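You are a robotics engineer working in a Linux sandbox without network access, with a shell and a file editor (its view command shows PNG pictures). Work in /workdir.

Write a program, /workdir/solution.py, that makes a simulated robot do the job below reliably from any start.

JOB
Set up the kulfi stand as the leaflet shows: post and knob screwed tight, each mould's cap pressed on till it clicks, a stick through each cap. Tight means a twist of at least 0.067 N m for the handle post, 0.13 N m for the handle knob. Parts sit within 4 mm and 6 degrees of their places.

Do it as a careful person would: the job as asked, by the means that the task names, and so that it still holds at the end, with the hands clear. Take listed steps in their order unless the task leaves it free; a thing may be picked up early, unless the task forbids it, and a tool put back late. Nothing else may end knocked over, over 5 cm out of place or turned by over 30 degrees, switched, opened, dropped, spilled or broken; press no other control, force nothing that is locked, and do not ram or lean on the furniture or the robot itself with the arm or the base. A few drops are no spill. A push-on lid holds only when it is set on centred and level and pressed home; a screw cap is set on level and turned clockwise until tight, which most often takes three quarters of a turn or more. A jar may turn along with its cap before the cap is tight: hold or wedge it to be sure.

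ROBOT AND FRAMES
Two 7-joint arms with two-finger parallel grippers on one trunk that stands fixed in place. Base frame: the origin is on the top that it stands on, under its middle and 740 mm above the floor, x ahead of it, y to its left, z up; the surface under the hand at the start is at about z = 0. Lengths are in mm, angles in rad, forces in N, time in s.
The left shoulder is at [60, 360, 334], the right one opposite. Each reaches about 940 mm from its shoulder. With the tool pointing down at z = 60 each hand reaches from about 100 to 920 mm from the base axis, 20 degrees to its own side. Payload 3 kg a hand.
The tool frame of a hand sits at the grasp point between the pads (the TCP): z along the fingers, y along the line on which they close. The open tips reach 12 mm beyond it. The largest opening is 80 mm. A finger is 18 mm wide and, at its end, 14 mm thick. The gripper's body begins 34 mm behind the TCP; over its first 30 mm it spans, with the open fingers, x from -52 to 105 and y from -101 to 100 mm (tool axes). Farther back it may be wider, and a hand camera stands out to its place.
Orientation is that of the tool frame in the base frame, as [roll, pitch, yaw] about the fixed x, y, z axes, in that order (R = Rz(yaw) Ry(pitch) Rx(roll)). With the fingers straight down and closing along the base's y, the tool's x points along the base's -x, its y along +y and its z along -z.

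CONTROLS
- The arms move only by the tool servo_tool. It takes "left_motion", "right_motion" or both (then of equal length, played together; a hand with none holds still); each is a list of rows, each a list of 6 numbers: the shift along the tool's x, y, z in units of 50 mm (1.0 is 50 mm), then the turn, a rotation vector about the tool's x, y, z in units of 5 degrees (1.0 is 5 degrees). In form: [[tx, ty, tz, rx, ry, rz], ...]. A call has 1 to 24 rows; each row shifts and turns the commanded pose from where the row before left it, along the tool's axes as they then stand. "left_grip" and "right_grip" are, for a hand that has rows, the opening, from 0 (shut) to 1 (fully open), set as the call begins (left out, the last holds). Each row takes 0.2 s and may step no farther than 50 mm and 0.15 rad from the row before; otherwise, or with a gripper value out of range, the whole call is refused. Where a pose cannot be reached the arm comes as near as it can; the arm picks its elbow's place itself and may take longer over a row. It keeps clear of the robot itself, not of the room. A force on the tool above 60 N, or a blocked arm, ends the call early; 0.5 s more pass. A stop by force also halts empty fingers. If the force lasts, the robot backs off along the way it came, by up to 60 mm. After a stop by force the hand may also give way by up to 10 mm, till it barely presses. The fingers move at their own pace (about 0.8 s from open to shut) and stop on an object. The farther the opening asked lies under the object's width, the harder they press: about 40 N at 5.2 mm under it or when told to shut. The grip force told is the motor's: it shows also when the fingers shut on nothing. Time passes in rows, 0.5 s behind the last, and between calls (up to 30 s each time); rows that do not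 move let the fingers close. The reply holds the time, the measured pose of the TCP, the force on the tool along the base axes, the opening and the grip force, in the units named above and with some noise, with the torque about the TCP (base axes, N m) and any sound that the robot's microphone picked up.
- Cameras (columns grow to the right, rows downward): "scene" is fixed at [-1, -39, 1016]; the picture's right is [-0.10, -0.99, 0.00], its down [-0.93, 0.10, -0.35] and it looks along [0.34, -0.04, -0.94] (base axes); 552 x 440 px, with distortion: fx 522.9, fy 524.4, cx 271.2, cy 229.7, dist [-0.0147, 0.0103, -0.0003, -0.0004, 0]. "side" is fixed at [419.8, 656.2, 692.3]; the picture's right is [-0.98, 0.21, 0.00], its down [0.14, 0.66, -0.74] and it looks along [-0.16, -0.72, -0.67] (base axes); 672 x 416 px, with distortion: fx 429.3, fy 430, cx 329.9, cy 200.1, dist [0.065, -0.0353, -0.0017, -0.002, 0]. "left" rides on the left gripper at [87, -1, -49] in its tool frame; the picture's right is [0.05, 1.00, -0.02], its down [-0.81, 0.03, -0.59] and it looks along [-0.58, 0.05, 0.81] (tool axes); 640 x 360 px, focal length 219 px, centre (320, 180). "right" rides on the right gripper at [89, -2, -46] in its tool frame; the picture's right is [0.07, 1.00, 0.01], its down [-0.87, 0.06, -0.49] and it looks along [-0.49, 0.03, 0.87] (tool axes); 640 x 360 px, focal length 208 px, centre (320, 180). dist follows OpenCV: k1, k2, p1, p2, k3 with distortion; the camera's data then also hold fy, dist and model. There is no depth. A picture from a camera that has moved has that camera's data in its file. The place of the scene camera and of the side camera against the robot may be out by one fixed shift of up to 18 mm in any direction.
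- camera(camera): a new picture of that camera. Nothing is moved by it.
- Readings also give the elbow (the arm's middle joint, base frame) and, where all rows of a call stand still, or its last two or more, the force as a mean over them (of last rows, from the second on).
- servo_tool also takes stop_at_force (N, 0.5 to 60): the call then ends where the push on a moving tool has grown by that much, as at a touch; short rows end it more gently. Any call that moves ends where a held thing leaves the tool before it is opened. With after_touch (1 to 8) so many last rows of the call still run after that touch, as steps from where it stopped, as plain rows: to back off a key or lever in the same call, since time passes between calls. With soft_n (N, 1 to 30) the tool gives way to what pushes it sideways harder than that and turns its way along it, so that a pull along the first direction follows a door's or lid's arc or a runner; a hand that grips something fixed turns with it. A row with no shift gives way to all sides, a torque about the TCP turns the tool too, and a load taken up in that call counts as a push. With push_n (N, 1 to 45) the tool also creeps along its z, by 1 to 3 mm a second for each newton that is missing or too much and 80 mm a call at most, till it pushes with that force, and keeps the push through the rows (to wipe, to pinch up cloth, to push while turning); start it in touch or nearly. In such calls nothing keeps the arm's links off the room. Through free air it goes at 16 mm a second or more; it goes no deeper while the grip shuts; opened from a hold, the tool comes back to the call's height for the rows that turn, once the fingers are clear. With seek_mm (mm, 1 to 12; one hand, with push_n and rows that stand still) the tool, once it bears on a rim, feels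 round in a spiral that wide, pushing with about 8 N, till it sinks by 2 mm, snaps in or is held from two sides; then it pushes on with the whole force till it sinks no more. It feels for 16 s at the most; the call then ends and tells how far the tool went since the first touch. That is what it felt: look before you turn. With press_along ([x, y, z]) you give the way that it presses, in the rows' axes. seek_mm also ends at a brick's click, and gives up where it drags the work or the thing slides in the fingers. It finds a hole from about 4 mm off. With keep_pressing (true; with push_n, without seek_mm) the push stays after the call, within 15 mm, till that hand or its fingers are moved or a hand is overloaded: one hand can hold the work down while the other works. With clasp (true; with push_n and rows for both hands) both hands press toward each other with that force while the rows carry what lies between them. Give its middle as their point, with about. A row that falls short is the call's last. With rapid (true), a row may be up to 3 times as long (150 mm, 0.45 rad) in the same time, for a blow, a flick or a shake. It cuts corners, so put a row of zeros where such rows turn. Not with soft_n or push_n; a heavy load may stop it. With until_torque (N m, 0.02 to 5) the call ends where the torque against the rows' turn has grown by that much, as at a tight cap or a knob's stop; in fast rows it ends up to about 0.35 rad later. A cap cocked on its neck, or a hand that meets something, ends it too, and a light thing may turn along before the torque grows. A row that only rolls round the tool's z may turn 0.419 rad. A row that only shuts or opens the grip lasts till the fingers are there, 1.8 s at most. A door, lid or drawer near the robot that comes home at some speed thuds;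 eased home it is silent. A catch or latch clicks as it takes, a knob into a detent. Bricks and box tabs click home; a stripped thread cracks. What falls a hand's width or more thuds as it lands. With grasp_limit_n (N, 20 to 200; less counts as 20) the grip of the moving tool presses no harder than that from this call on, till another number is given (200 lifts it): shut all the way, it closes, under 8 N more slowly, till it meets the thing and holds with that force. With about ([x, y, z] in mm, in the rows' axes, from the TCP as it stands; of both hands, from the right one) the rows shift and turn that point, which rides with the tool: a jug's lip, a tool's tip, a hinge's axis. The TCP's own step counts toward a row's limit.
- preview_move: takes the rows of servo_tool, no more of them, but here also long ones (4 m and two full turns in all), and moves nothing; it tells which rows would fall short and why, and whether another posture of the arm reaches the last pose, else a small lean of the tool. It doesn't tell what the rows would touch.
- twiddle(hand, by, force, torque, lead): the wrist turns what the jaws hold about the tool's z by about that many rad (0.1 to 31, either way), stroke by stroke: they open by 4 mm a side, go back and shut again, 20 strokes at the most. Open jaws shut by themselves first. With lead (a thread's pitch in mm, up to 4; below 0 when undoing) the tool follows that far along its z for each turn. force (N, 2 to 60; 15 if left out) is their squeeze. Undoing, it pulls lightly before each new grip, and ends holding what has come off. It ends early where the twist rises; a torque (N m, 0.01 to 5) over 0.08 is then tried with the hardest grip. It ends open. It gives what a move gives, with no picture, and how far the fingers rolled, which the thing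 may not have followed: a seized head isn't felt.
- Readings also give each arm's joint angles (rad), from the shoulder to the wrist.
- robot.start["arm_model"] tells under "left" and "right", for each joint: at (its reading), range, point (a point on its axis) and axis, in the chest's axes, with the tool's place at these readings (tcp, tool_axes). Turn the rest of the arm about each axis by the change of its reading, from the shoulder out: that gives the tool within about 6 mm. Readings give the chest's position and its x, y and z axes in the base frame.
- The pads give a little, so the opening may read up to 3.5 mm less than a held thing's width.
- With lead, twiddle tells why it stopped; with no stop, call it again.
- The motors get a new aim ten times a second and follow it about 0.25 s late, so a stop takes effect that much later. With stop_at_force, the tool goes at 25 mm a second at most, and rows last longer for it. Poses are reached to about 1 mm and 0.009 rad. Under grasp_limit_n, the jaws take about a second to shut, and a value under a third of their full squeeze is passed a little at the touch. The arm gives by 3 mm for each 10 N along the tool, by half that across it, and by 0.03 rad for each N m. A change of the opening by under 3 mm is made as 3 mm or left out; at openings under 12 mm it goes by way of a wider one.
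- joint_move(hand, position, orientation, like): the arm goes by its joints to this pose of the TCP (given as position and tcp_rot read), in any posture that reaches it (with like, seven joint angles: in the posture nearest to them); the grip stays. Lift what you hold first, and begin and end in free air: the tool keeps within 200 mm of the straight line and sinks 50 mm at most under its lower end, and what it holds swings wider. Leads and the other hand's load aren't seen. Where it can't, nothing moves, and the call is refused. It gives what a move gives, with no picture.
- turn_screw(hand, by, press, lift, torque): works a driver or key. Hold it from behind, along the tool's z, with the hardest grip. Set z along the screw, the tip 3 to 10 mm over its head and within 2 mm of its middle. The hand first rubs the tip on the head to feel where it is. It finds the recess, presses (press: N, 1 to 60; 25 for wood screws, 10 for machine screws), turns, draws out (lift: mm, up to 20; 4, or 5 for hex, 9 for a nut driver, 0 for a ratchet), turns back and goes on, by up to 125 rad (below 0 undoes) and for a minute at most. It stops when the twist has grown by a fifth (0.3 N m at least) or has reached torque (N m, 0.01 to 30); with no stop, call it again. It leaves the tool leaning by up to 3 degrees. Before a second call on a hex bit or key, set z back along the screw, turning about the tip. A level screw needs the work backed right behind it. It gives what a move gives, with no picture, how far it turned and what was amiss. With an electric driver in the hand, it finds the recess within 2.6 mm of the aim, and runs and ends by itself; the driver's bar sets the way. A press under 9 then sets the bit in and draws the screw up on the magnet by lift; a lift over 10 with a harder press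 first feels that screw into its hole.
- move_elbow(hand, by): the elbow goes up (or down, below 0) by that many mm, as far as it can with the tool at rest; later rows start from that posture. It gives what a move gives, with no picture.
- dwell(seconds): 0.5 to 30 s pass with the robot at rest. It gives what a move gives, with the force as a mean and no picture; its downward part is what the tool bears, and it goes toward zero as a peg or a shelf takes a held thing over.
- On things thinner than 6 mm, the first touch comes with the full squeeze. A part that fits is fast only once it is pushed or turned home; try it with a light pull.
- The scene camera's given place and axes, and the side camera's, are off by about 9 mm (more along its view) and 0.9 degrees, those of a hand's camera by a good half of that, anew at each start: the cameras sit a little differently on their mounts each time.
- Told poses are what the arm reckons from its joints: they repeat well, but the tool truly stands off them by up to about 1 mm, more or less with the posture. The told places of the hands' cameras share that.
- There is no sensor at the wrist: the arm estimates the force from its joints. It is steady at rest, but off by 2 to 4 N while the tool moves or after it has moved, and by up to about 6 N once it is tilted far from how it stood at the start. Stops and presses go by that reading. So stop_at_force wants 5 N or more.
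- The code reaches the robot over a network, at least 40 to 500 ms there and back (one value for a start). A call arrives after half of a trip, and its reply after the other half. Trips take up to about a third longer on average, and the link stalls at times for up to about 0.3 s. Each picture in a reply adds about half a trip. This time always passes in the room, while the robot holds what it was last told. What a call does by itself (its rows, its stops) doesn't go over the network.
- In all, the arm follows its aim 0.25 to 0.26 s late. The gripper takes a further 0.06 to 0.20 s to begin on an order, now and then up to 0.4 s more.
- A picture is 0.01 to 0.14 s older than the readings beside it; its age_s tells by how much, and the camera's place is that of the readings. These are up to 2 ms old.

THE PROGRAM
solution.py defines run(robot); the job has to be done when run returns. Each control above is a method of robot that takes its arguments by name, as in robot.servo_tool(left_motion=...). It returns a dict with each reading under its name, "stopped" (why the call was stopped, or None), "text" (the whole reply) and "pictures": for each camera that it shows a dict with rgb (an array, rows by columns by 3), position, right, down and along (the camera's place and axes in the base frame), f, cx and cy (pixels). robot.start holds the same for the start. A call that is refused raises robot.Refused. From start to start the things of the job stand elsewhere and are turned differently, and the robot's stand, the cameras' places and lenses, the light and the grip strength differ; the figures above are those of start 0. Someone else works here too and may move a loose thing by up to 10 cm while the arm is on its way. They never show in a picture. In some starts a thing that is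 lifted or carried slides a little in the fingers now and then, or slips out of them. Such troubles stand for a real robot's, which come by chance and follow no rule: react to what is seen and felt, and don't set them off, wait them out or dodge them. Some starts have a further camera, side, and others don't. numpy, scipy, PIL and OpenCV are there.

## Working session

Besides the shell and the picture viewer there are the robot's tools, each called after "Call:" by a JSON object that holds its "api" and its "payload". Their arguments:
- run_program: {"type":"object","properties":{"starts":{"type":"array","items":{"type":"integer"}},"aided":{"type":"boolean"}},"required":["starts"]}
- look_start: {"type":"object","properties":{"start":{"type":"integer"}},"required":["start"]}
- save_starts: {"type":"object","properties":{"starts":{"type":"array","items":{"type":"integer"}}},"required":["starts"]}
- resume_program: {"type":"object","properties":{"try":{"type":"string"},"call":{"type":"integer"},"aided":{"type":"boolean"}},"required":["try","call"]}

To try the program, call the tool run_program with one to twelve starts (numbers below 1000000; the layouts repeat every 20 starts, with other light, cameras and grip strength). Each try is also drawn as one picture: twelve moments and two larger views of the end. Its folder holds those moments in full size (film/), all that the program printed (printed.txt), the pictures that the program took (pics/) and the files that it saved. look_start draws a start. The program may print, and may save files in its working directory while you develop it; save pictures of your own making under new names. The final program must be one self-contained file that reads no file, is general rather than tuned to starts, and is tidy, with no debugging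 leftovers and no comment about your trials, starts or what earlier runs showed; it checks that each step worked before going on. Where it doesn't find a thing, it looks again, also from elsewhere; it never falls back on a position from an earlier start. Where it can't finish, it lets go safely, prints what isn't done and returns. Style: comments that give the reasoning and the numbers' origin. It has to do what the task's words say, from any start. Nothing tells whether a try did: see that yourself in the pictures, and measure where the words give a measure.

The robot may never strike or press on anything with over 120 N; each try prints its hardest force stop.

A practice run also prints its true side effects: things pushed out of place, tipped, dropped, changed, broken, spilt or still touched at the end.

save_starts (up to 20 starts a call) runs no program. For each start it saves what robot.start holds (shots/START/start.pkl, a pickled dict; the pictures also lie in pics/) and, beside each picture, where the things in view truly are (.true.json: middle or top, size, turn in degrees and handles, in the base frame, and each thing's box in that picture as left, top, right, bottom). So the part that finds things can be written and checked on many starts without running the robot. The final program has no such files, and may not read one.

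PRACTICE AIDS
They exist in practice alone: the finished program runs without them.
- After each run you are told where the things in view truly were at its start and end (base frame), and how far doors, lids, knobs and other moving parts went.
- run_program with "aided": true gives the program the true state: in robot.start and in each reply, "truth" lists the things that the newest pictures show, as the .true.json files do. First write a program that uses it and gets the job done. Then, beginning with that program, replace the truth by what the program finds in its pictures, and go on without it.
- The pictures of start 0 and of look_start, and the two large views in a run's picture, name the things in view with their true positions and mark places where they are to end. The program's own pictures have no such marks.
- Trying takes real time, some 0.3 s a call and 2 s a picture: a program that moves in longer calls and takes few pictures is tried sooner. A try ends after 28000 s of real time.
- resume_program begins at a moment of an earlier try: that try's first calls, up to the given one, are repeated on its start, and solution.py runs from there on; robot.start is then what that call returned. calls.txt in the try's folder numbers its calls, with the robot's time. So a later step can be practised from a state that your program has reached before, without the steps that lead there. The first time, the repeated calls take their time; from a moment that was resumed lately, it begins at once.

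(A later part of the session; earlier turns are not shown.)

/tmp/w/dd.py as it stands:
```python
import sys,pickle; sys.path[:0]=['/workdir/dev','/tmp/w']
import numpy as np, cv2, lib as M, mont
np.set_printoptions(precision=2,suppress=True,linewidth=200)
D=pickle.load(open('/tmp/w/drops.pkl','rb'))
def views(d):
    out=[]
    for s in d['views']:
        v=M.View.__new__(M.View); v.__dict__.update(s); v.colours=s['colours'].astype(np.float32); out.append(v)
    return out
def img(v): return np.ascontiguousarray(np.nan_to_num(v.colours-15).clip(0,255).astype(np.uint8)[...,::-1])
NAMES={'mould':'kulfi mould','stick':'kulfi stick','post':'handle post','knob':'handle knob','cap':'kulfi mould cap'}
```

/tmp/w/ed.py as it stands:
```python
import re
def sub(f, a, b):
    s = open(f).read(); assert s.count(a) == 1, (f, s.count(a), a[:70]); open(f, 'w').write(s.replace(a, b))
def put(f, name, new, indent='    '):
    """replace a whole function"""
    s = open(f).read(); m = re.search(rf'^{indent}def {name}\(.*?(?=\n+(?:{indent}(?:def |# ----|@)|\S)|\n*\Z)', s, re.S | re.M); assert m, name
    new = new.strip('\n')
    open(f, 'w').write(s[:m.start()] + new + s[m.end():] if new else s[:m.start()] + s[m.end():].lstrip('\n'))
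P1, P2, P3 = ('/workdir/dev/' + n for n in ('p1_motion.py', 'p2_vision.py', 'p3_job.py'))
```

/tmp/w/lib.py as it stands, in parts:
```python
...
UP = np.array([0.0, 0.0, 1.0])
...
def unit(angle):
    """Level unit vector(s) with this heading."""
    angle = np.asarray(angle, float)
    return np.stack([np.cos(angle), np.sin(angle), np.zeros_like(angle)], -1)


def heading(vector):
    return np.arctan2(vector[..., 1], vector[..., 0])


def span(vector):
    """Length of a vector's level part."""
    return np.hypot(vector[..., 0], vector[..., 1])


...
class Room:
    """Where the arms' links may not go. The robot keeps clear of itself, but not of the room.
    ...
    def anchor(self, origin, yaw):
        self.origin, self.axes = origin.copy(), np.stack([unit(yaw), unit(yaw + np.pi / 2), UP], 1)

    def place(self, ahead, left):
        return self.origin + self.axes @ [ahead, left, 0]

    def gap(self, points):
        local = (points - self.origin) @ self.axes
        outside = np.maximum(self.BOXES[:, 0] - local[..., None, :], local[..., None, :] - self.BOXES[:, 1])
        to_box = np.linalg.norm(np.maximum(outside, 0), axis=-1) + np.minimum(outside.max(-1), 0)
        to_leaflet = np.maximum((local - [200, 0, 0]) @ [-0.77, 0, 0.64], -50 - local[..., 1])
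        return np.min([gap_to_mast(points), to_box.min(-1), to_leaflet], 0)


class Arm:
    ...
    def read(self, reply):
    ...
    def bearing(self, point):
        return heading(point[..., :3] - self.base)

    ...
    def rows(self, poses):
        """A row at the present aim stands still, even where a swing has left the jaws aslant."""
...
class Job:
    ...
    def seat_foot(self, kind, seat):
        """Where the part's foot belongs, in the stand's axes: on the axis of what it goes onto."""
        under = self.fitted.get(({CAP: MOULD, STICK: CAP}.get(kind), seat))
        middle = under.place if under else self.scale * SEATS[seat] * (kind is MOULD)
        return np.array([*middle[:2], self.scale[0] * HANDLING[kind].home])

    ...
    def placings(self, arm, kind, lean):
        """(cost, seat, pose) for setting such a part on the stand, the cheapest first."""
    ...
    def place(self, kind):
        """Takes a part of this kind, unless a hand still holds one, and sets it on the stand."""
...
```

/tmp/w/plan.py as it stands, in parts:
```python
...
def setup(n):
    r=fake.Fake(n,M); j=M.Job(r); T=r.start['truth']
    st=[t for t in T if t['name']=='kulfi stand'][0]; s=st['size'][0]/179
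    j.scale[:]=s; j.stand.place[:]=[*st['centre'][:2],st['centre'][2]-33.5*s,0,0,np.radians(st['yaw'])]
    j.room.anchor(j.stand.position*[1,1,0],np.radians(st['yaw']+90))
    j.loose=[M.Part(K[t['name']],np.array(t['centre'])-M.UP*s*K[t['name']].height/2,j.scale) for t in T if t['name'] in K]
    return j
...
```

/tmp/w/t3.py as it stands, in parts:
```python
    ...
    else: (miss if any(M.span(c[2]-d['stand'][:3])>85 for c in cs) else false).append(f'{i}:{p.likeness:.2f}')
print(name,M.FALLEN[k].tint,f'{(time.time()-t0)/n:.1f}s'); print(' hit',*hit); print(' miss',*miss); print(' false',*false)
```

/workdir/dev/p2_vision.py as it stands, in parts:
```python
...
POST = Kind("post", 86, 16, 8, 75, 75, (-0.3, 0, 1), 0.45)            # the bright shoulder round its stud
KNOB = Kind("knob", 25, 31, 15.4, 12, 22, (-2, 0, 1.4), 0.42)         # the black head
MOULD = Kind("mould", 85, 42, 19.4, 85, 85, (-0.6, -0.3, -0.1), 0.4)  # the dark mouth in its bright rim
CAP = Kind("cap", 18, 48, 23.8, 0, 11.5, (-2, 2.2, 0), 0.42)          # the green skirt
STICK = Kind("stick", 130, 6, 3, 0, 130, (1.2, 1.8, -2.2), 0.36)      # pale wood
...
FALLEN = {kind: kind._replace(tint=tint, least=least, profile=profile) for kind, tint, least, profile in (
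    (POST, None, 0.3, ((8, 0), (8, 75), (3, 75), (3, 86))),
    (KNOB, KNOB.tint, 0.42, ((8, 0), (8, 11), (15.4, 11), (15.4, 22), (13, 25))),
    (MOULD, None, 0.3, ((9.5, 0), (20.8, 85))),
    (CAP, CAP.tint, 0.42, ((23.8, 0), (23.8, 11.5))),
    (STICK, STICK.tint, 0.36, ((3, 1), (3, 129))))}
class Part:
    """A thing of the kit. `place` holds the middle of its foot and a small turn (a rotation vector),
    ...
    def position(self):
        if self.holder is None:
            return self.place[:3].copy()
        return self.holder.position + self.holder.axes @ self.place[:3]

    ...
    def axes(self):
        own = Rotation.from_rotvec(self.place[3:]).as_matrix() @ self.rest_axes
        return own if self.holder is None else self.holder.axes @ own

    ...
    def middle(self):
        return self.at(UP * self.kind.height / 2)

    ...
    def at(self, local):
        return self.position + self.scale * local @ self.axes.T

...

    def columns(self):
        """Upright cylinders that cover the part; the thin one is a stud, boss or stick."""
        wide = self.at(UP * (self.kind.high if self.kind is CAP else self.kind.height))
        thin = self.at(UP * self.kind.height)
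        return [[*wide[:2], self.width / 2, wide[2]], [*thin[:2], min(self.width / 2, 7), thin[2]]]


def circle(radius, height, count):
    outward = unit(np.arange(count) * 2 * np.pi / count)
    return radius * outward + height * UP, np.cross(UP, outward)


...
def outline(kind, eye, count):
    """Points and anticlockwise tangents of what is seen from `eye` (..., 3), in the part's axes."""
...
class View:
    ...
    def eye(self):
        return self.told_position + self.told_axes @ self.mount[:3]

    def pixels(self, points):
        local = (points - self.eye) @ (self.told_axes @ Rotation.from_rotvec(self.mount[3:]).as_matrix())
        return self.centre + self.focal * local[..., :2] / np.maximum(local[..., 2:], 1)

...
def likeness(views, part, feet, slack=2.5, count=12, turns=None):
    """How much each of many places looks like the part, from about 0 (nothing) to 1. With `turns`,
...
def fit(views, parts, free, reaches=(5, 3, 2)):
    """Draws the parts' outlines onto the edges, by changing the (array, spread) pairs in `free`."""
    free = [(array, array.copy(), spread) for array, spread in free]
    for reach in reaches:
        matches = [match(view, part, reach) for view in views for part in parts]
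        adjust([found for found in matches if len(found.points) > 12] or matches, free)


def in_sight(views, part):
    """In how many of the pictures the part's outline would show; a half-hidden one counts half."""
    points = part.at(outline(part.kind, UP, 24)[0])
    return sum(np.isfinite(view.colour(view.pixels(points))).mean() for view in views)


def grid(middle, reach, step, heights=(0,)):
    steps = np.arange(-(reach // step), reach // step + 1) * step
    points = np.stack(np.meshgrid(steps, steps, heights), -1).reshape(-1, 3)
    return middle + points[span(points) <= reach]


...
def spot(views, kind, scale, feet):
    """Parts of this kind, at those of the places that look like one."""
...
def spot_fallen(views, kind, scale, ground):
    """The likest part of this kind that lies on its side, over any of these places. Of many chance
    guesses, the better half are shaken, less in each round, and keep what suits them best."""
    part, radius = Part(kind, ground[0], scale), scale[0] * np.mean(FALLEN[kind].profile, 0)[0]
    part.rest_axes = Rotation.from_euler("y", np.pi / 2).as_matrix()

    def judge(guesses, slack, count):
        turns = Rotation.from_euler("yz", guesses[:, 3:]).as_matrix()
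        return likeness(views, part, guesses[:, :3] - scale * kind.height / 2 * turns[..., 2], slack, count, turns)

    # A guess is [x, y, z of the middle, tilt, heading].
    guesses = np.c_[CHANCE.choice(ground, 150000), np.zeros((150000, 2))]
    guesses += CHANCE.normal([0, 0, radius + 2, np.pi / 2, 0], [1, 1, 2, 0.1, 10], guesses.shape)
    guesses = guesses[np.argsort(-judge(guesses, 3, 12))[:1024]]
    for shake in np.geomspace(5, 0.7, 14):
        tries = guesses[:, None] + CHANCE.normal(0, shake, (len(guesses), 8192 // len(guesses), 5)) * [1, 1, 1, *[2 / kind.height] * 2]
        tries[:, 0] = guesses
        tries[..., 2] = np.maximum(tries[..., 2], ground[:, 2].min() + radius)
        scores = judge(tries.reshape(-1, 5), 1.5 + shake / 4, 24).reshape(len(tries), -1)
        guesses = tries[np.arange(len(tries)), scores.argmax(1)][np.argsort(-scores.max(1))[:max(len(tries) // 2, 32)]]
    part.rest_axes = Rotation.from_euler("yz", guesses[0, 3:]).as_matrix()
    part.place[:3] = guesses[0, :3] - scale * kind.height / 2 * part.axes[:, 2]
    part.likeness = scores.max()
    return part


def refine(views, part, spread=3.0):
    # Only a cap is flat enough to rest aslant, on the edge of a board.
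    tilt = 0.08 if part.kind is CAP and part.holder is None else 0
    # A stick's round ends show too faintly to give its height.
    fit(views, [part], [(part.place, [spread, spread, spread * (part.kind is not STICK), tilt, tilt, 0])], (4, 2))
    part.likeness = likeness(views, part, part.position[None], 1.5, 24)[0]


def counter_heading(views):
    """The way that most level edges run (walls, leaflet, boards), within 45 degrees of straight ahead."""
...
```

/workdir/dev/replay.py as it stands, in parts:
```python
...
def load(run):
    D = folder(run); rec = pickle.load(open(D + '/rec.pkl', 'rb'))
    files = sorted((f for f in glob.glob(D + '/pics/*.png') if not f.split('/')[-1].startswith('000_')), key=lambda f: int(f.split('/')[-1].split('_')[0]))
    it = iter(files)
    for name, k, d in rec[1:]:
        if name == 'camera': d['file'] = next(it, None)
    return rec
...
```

```bash
cd /tmp/w; cat > t4.py <<'E'
from dd import *
from scipy.spatial.transform import Rotation as R
C=pickle.load(open('/tmp/w/cases.pkl','rb')); K={k.name:k for k in M.FALLEN}
V={i:views(D[i]) for i in {c[0] for c in C}}
rng=np.random.default_rng(0)
for name,tints in (('mould',[None,(-6,0,6.5),(-3,0,3.3),(-6,-2,8.3),(-3,0,4)]),('post',[None,(-6,0,7),(-3,0,4),(-3,0,3.3)]),('stick',[M.STICK.tint,(1.6,2.3,-3.2),(2,2.7,-4)]),('knob',[M.KNOB.tint])):
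    k=K[name]
    for t in tints:
        M.FALLEN[k]=M.FALLEN[k]._replace(tint=t); s=[]
        for i,n,c,ax,tilt in C:
            if n!=name or M.span(c-D[i]['stand'][:3])<85 or M.span(c-D[i]['at'])>130 or (i,n)==(5,'mould'): continue
            sc=np.array([D[i]['scale']])
            for _ in range(3):
                a=R.from_rotvec(rng.normal(0,2.5/k.height,3)).as_matrix()@ax
                p=M.Part(k,c+rng.normal(0,1.2,3)-a[:,2]*sc*k.height/2,sc); p.rest_axes=a
                M.fit(V[i],[p],[(p.place,[4,4,4,.1,.1,.1])],(4,3,2))
                e=p.middle-c; u=M.unit(M.heading(ax[:,2]))
                s.append([e@u,e@np.cross(M.UP,u),e[2],np.degrees(np.arccos(p.axes[2,2]))-tilt,M.likeness(V[i],p,p.position[None],1.5,24)[0]])
        s=np.array(s); print(name,t,len(s),'mean',s.mean(0),'sd',s.std(0),'min',s[:,4].min().round(2))
E
python3 t4.py
```

```text
mould None 30 mean [-0.45 -0.89  0.29  0.4   0.45] sd [1.02 1.54 1.59 1.85 0.1 ] min 0.34
mould (-6, 0, 6.5) 30 mean [-0.37 -0.07  1.28 -0.42  0.7 ] sd [1.1  0.9  1.55 1.4  0.09] min 0.51
mould (-3, 0, 3.3) 30 mean [-0.25  0.05  1.24 -0.51  0.52] sd [1.02 0.86 1.44 1.15 0.09] min 0.43
mould (-6, -2, 8.3) 30 mean [-0.28  0.08  1.55 -0.32  0.72] sd [0.92 0.93 1.49 1.36 0.09] min 0.56
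mould (-3, 0, 4) 30 mean [-0.39 -0.28  0.2   0.44  0.63] sd [1.06 1.31 1.71 2.43 0.11] min 0.43
post None 18 mean [ 0.51  0.4  -0.84 -1.17  0.41] sd [1.03 0.33 0.63 0.91 0.05] min 0.31
post (-6, 0, 7) 18 mean [ 0.62  0.16  0.25 -1.11  0.69] sd [1.4  0.9  1.26 1.63 0.09] min 0.45
post (-3, 0, 4) 18 mean [ 0.97  0.39  0.02 -0.76  0.67] sd [1.23 0.32 1.18 1.6  0.02] min 0.63
post (-3, 0, 3.3) 18 mean [ 0.95  0.49  0.34 -0.73  0.55] sd [1.2  0.42 0.75 1.05 0.03] min 0.51
stick (1.2, 1.8, -2.2) 45 mean [ 0.25  0.24  0.83 -0.12  0.69] sd [0.61 0.73 0.48 0.26 0.1 ] min 0.48
stick (1.6, 2.3, -3.2) 45 mean [ 0.2   0.15  0.54 -0.19  0.74] sd [0.58 0.77 0.59 0.58 0.15] min 0.37
stick (2, 2.7, -4) 45 mean [ 0.11  0.16  0.48 -0.16  0.77] sd [0.51 0.72 1.1  0.49 0.19] min 0.28
knob (-2, 0, 1.4) 6 mean [ 0.47  0.42 -0.65  0.63  0.6 ] sd [0.3  0.38 0.37 4.27 0.03] min 0.56
```

```bash
cd /workdir && python3 - <<'E'
import sys; sys.path.insert(0,'/tmp/w')
from ed import *
sub(P2,'(POST, None, 0.3,','(POST, (-3, 0, 3.5), 0.45,')
sub(P2,'(MOULD, None, 0.3,','(MOULD, (-4, -1, 5.3), 0.45,')
sub(P2,'''    part.likeness = scores.max()
    return part
''','''    either_way = part, part.reversed()
    for part in either_way:
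        refine(views, part)
    return max(either_way, key=lambda part: part.likeness)
''')
sub(P2,'''    def columns(self):''','''    def reversed(self):
        """The part turned end for end, with its thick body where it is."""
        part = Part(self.kind, self.at(UP * self.kind.high), self.scale)
        part.rest_axes = self.axes * [-1, 1, -1]
        return part

    def columns(self):''')
put(P2,'refine','''
def refine(views, part, spread=3.0):
    # Of upright parts, only a cap is flat enough to rest aslant, on the edge of a board.
    tilt = 0.08 if part.kind is CAP and part.holder is None else 0
    # A stick's round ends show too faintly to give its height.
    spreads = [spread, spread, spread * (part.kind is not STICK), tilt, tilt, 0]
    fit(views, [part], [(part.place, [4, 4, 4, 0.1, 0.1, 0.1] if part.fallen else spreads)], (4, 2))
    part.likeness = likeness(views, part, part.position[None], 1.5, 48 if part.fallen else 24)[0]
''','')
E
dev/build; cd /tmp/w
python3 - <<'E'
s=open('t3.py').read()
s=s.replace("print(name,M.FALLEN","""    if np.linalg.norm(e)>25:
        for v in views(d)[:2]:
            im=cv2.resize(img(v),None,fx=1.5,fy=1.5,interpolation=cv2.INTER_CUBIC)
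            for q in v.pixels(p.at(M.outline(p.look,(v.eye-p.position)@p.axes/p.scale,30)[0])): cv2.circle(im,tuple(np.round(q*1.5).astype(int)),1,(0,0,255),-1)
            c=np.round(v.pixels(p.middle)*1.5).astype(int).clip(0,[960,540]); im=cv2.copyMakeBorder(im,100,100,100,100,0)[c[1]:c[1]+200,c[0]:c[0]+200].copy()
            cv2.putText(im,f'{i} {p.likeness:.2f} t{tilt:.0f} z{p.middle[2]:.0f}',(3,15),0,0.5,(0,255,255)); ims.append((-p.likeness,len(ims),im))
cv2.imwrite(f'/tmp/w/{name}.png',np.hstack([x[2] for x in sorted(ims)[:8]]))
print(name,M.FALLEN""").replace("hit=[];","ims=[];hit=[];")
open('t3.py','w').write(s)
E
export OMP_NUM_THREADS=1; (python3 t3.py mould; python3 t3.py post) > o1 & (python3 t3.py stick ; python3 t3.py knob) > o2; wait; cat o1 o2; python3 -c "
import cv2,numpy as np
cv2.imwrite('/workdir/v/a.png',np.vstack([cv2.imread(f'/tmp/w/{n}.png') for n in ('mould','post','stick','knob')]))"
```

```text
1732 /tmp/w/lib.py
mould (-4, -1, 5.3) 3.0s
 hit 2:0.86(1.8,1,-1°) 12:0.71(2.1,-1,-1°) 13:0.72(3.4,-1,-2°) 14:0.74(0.9,-1,-1°) 16:0.62(0.9,-0,3°) 18:0.57(0.9,-0,1°) 32:0.68(1.9,0,0°) 33:0.65(3.9,1,-2°) 35:0.55(3.3,-0,2°) 36:0.45(5.0,2,-0°) 42:0.65(0.3,-12,-1°) 43:0.54(4.9,-15,10°) 48:0.42(13.2,21,106°) 53:0.64(5.1,-2,1°) 54:0.67(2.0,1,1°) 57:0.23(16.2,8,6°F) 58:0.48(8.5,-11,37°F)
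 miss 5:0.40
 false 0:0.55 3:0.64 6:0.42 9:0.48 15:0.52 21:0.56 24:0.40 27:0.48 30:0.37 39:0.55 45:0.38 51:0.33 60:0.43
post (-3, 0, 3.5) 2.9s
 hit 2:0.52(2.7,11,1°F) 6:0.61(1.3,-1,-4°) 10:0.59(1.8,1,-4°) 18:0.68(1.2,1,0°) 30:0.81(0.3,7,-26°F) 53:0.65(0.4,-0,-1°) 54:0.49(2.8,14,-34°F) 57:0.55(7.7,-2,-15°)
 miss 3:0.35 11:0.64 12:0.61
 false 0:0.39 1:0.36 9:0.41 15:0.43 21:0.42 24:0.40 27:0.44 33:0.42 36:0.53 39:0.39 42:0.49 45:0.36 48:0.43 51:0.38 60:0.39
stick (1.2, 1.8, -2.2) 3.0s
 hit 6:0.74(0.3,-17,0°) 7:0.87(0.7,-1,0°) 8:0.64(0.4,0,-0°) 9:0.61(0.4,-7,0°) 18:0.61(0.7,2,-1°) 19:0.74(0.8,1,0°) 20:0.54(0.3,8,2°) 26:0.49(1.6,0,0°) 27:0.41(2.3,2,5°) 28:0.49(1.5,1,0°) 29:0.67(1.0,1,0°) 36:0.68(1.3,1,0°) 37:0.70(1.1,1,0°) 38:0.79(1.2,-0,0°) 39:0.75(1.3,-0,0°) 47:0.61(1.7,-0,-2°) 48:0.55(1.3,-2,-1°) 49:0.54(1.3,1,0°) 50:0.68(0.8,1,-1°) 57:0.78(1.2,-0,0°) 58:0.74(1.2,-0,0°) 59:0.78(1.2,0,1°) 60:0.82(1.3,1,0°)
 miss
 false 0:0.40 3:0.36 12:0.41 15:0.31 17:0.41 21:0.41 24:0.30 30:0.36 33:0.41 42:0.33 45:0.40 51:0.30 54:0.20
knob (-2, 0, 1.4) 3.2s
 hit 1:0.63(0.1,-1,2°) 3:0.63(0.5,-0,1°) 18:0.35(1.9,2,63°) 21:0.56(3.0,-3,109°) 35:0.66(0.2,-1,3°) 36:0.59(2.0,-2,6°) 41:0.63(0.2,0,3°) 43:0.55(1.1,0,-2°) 44:0.46(0.8,0,3°) 47:0.60(1.5,0,4°) 54:0.54(2.9,-4,120°)
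 miss 6:0.42 45:0.32
 false 0:0.44 9:0.31 12:0.24 15:0.29 24:0.36 27:0.32 30:0.27 33:0.41 39:0.34 42:0.40 48:0.52 51:0.43 57:0.31 60:0.32
```

View /workdir/v/a.png

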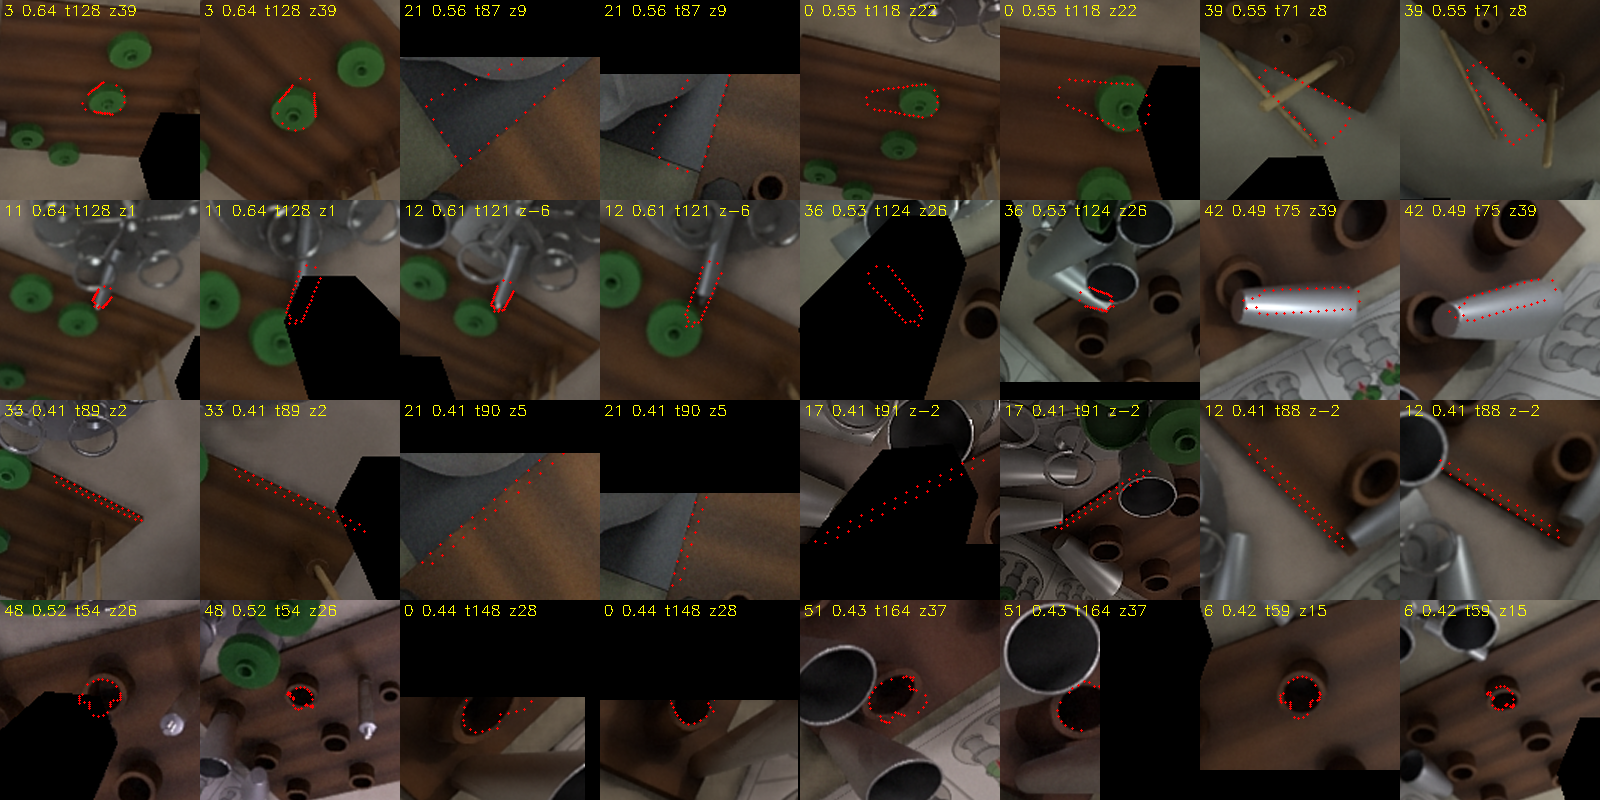

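```bash
cd /tmp/w; cat > t5.py <<'E'
from dd import *
res=[]
for i,d in enumerate(D):
    if d['kind'] not in('cap','stick') or i%2 and d['kind']=='stick': continue
    vs=views(d); sc=np.array([d['scale']])
    st=[t for t in D[[e['run'] for e in D].index(d['run'])]['truth'] if t['name']=='kulfi stick']; yaw=np.radians(np.median([t['yaw'] for t in st])-90)
    room=M.Room(); room.anchor(d['stand'][:3]*[1,1,0],yaw)
    g=M.grid(np.array([*d['at'][:2],d['stand'][2]]),230,2.5,(0,8)); g=g[(room.gap(g)>0)]
    g=np.r_[g,M.grid(d['stand'][:3],90,2.5,(55,65))]
    for p in M.spot(vs,M.CAP,sc,g):
        if M.span(p.position-d['stand'][:3])<90 and p.position[2]-d['stand'][2]>75*sc: continue
        M.refine(vs,p); res.append((i,p.place.copy(),p.likeness))
pickle.dump(res,open('capc.pkl','wb'))
E
python3 t5.py; cat > t6.py <<'E'
from dd import *
res=pickle.load(open('capc.pkl','rb')); rows=[]
for i,pl,l in res:
    d=D[i]; vs=views(d); sc=np.array([d['scale']]); s=[]
    def L(r,lo,hi,t,slack):
        p=M.Part(M.CAP._replace(radius=r,low=lo,high=hi,tint=t),pl[:3],sc,holder=type('H',(),dict(position=np.zeros(3),axes=np.eye(3)))); p.place[:]=pl
        M.FALLEN[p.kind]=p.kind
        return M.likeness(vs,p,p.position[None],slack,24)[0],p
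    s=[L(20,11.5,11.5,(0,-1,0),2.5)[0],L(3.7,18,18,(0,-1,0),2)[0],L(3.7,1.5,1.5,(0,-1,0),2)[0],L(7,18,18,(0,1,0),2)[0]]
    p=L(1,1,1,(0,0,0),1)[1]
    v=min(vs,key=lambda v:M.span(v.eye-p.position)+500*(1-M.in_sight([v],p))); c=np.round(v.pixels(p.middle)).astype(int).clip(0,[640,360])
    im=cv2.resize(cv2.copyMakeBorder(img(v),30,30,30,30,0)[c[1]:c[1]+60,c[0]:c[0]+60],(130,130),interpolation=cv2.INTER_CUBIC); im=(255*(im/255.)**0.7).astype(np.uint8)
    cv2.putText(im,' '.join(f'{x*100:.0f}' for x in s),(2,12),0,0.45,(0,255,255)); cv2.putText(im,f'{i} t{np.degrees(np.arccos(p.axes[2,2])):.0f} z{pl[2]-d["stand"][2]:.0f} {l*100:.0f}',(2,126),0,0.42,(0,255,255))
    rows.append((s[1]-s[2],len(rows),im))
ims=[r[2] for r in sorted(rows)]; print(len(ims),np.array([r[0] for r in sorted(rows)])); ims=ims[:36]
cv2.imwrite('/workdir/v/a.png',np.vstack([np.hstack(ims[i:i+12]) for i in range(0,len(ims),12)]))
E
python3 t6.py
```

```text
59 [-1.12 -0.96 -0.94 -0.9  -0.79 -0.79 -0.73 -0.56 -0.54 -0.46 -0.44 -0.35 -0.34 -0.2  -0.05  0.15  0.21  0.26  0.29  0.29  0.32  0.43  0.5   0.5   0.51  0.52  0.52  0.53  0.54  0.59  0.64  0.65  0.65
  0.65  0.67  0.67  0.68  0.68  0.69  0.7   0.7   0.73  0.73  0.74  0.77  0.77  0.78  0.8   0.81  0.82  0.86  0.87  0.87  0.88  0.91  0.95  0.96  1.08  1.08]
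```

View /workdir/v/a.png

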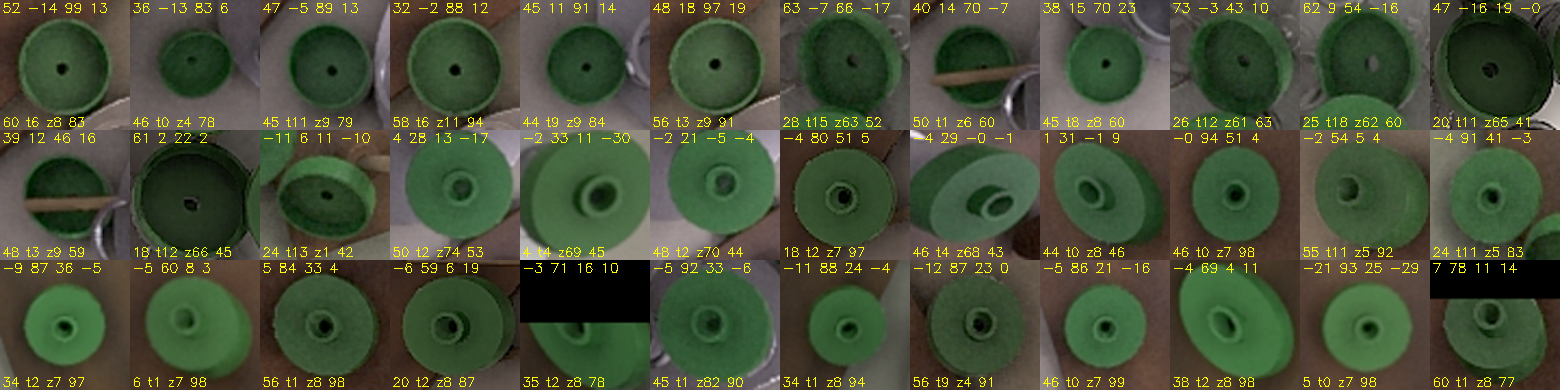

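```bash
cd /tmp/w; sed -n 1,45p plan.py | cut -c1-220; cat > t7.py <<'E'
from plan import *
import lib as M
for n in (0,3,6,10,15):
    j=setup(n); j=j[0] if isinstance(j,tuple) else j
    j.loose=[]
    for k in (M.POST,M.KNOB): j.fitted[k,0]=M.Part(k,j.seat_foot(k,0),j.scale,j.stand)
    for k in (M.MOULD,M.CAP,M.STICK):
        for s in range(k is M.STICK,6): j.fitted[k,s]=M.Part(k,j.seat_foot(k,s),j.scale,j.stand)
    for arm in j.arms:
        print(n,arm.name,'dist',round(M.span(j.stand.position-arm.base)),end=' ')
        for lean in (-1.3,-1.1,-0.9,1.1,1.25,1.4,1.57):
            row=''
            for a in range(0,360,30):
                j.stand.place[5]=arm.bearing(j.stand.position)+arm.side*np.radians(a)
                o=j.placings(arm,M.STICK,lean); row+=str(min(9,int(o[0][0]/3))) if o else '.'
            print(lean,row,end=' ')
        print()
E
python3 t7.py
```

```text
import sys, time; sys.path.insert(0,'/workdir/dev')
import numpy as np, lib as M, fake
np.set_printoptions(precision=2, suppress=True, linewidth=200)
K={'kulfi mould':M.MOULD,'kulfi stick':M.STICK,'handle post':M.POST,'handle knob':M.KNOB,'kulfi mould cap':M.CAP}
def setup(n):
    r=fake.Fake(n,M); j=M.Job(r); T=r.start['truth']
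    st=[t for t in T if t['name']=='kulfi stand'][0]; s=st['size'][0]/179
    j.scale[:]=s; j.stand.place[:]=[*st['centre'][:2],st['centre'][2]-33.5*s,0,0,np.radians(st['yaw'])]
    j.room.anchor(j.stand.position*[1,1,0],np.radians(st['yaw']+90))
    j.loose=[M.Part(K[t['name']],np.array(t['centre'])-M.UP*s*K[t['name']].height/2,j.scale) for t in T if t['name'] in K]
    return j
if __name__=='__main__':
  for n in map(int,sys.argv[1:]):
    j=setup(n)
    for kind in (M.POST,M.KNOB):
        ps=[p for p in j.loose if p.kind is kind]
        if not ps: print(n,kind.name,'not in truth'); continue
        p=ps[0]; t=time.time()
        try:
            j.use(j.left); j.look(j.left,p.position); r=j.choose_grasp(j.left,p,[j.left.view()])
        except M.Trouble as e: r=e
        print(n,kind.name,p.position,'r',round(M.span(p.position-j.left.base)),r,round(time.time()-t,1))
        j.loose.remove(p); j.fitted[kind,0]=M.Part(kind,j.seat_foot(kind,0),j.scale,j.stand)
0 left dist 457 -1.3 0000019...00 -1.1 0000019...00 -0.9 000001798500 1.1 000001910100 1.25 0000019...00 1.4 0001119...00 1.57 0002119...00 
0 right dist 409 -1.3 0000019..900 -1.1 0000019..700 -0.9 000001797400 1.1 000001930000 1.25 000001930000 1.4 0000019.0000 1.57 001001290000 
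3 left dist 567 -1.3 .11011...... -1.1 400001...... -0.9 0000016...69 1.1 400001.12... 1.25 400002...... 1.4 ..1111...... 1.57 ..2221...... 
3 right dist 301 -1.3 000001...000 -1.1 000004...000 -0.9 000005..8500 1.1 000004.40000 1.25 000001..0000 1.4 000001..0000 1.57 000001..0000 
6 left dist 298 -1.3 000001...000 -1.1 000001...000 -0.9 0000017.7000 1.1 000001.10000 1.25 000001.90000 1.4 000001..0000 1.57 000101..0000 
6 right dist 570 -1.3 131111...... -1.1 000001...... -0.9 00000189.982 1.1 000001.22... 1.25 101001.22... 1.4 ..1111.22... 1.57 ..1112.22... 
10 left dist 415 -1.3 000001....00 -1.1 000001....00 -0.9 000001697800 1.1 000001.10000 1.25 000001.10000 1.4 000001..0000 1.57 000101..0000 
10 right dist 475 -1.3 000001....00 -1.1 000001....00 -0.9 0000016.6600 1.1 000001.11100 1.25 000001.11100 1.4 000101.11100 1.57 071101.11100 
15 left dist 483 -1.3 000021.....0 -1.1 0000019....0 -0.9 0000019..770 1.1 0000019..210 1.25 000001.....0 1.4 0000..9....0 1.57 0000.......4 
15 right dist 359 -1.3 000001...900 -1.1 000001...800 -0.9 0000019.7500 1.1 000001..0000 1.25 000001..0000 1.4 000001...000 1.57 000001...000 
```

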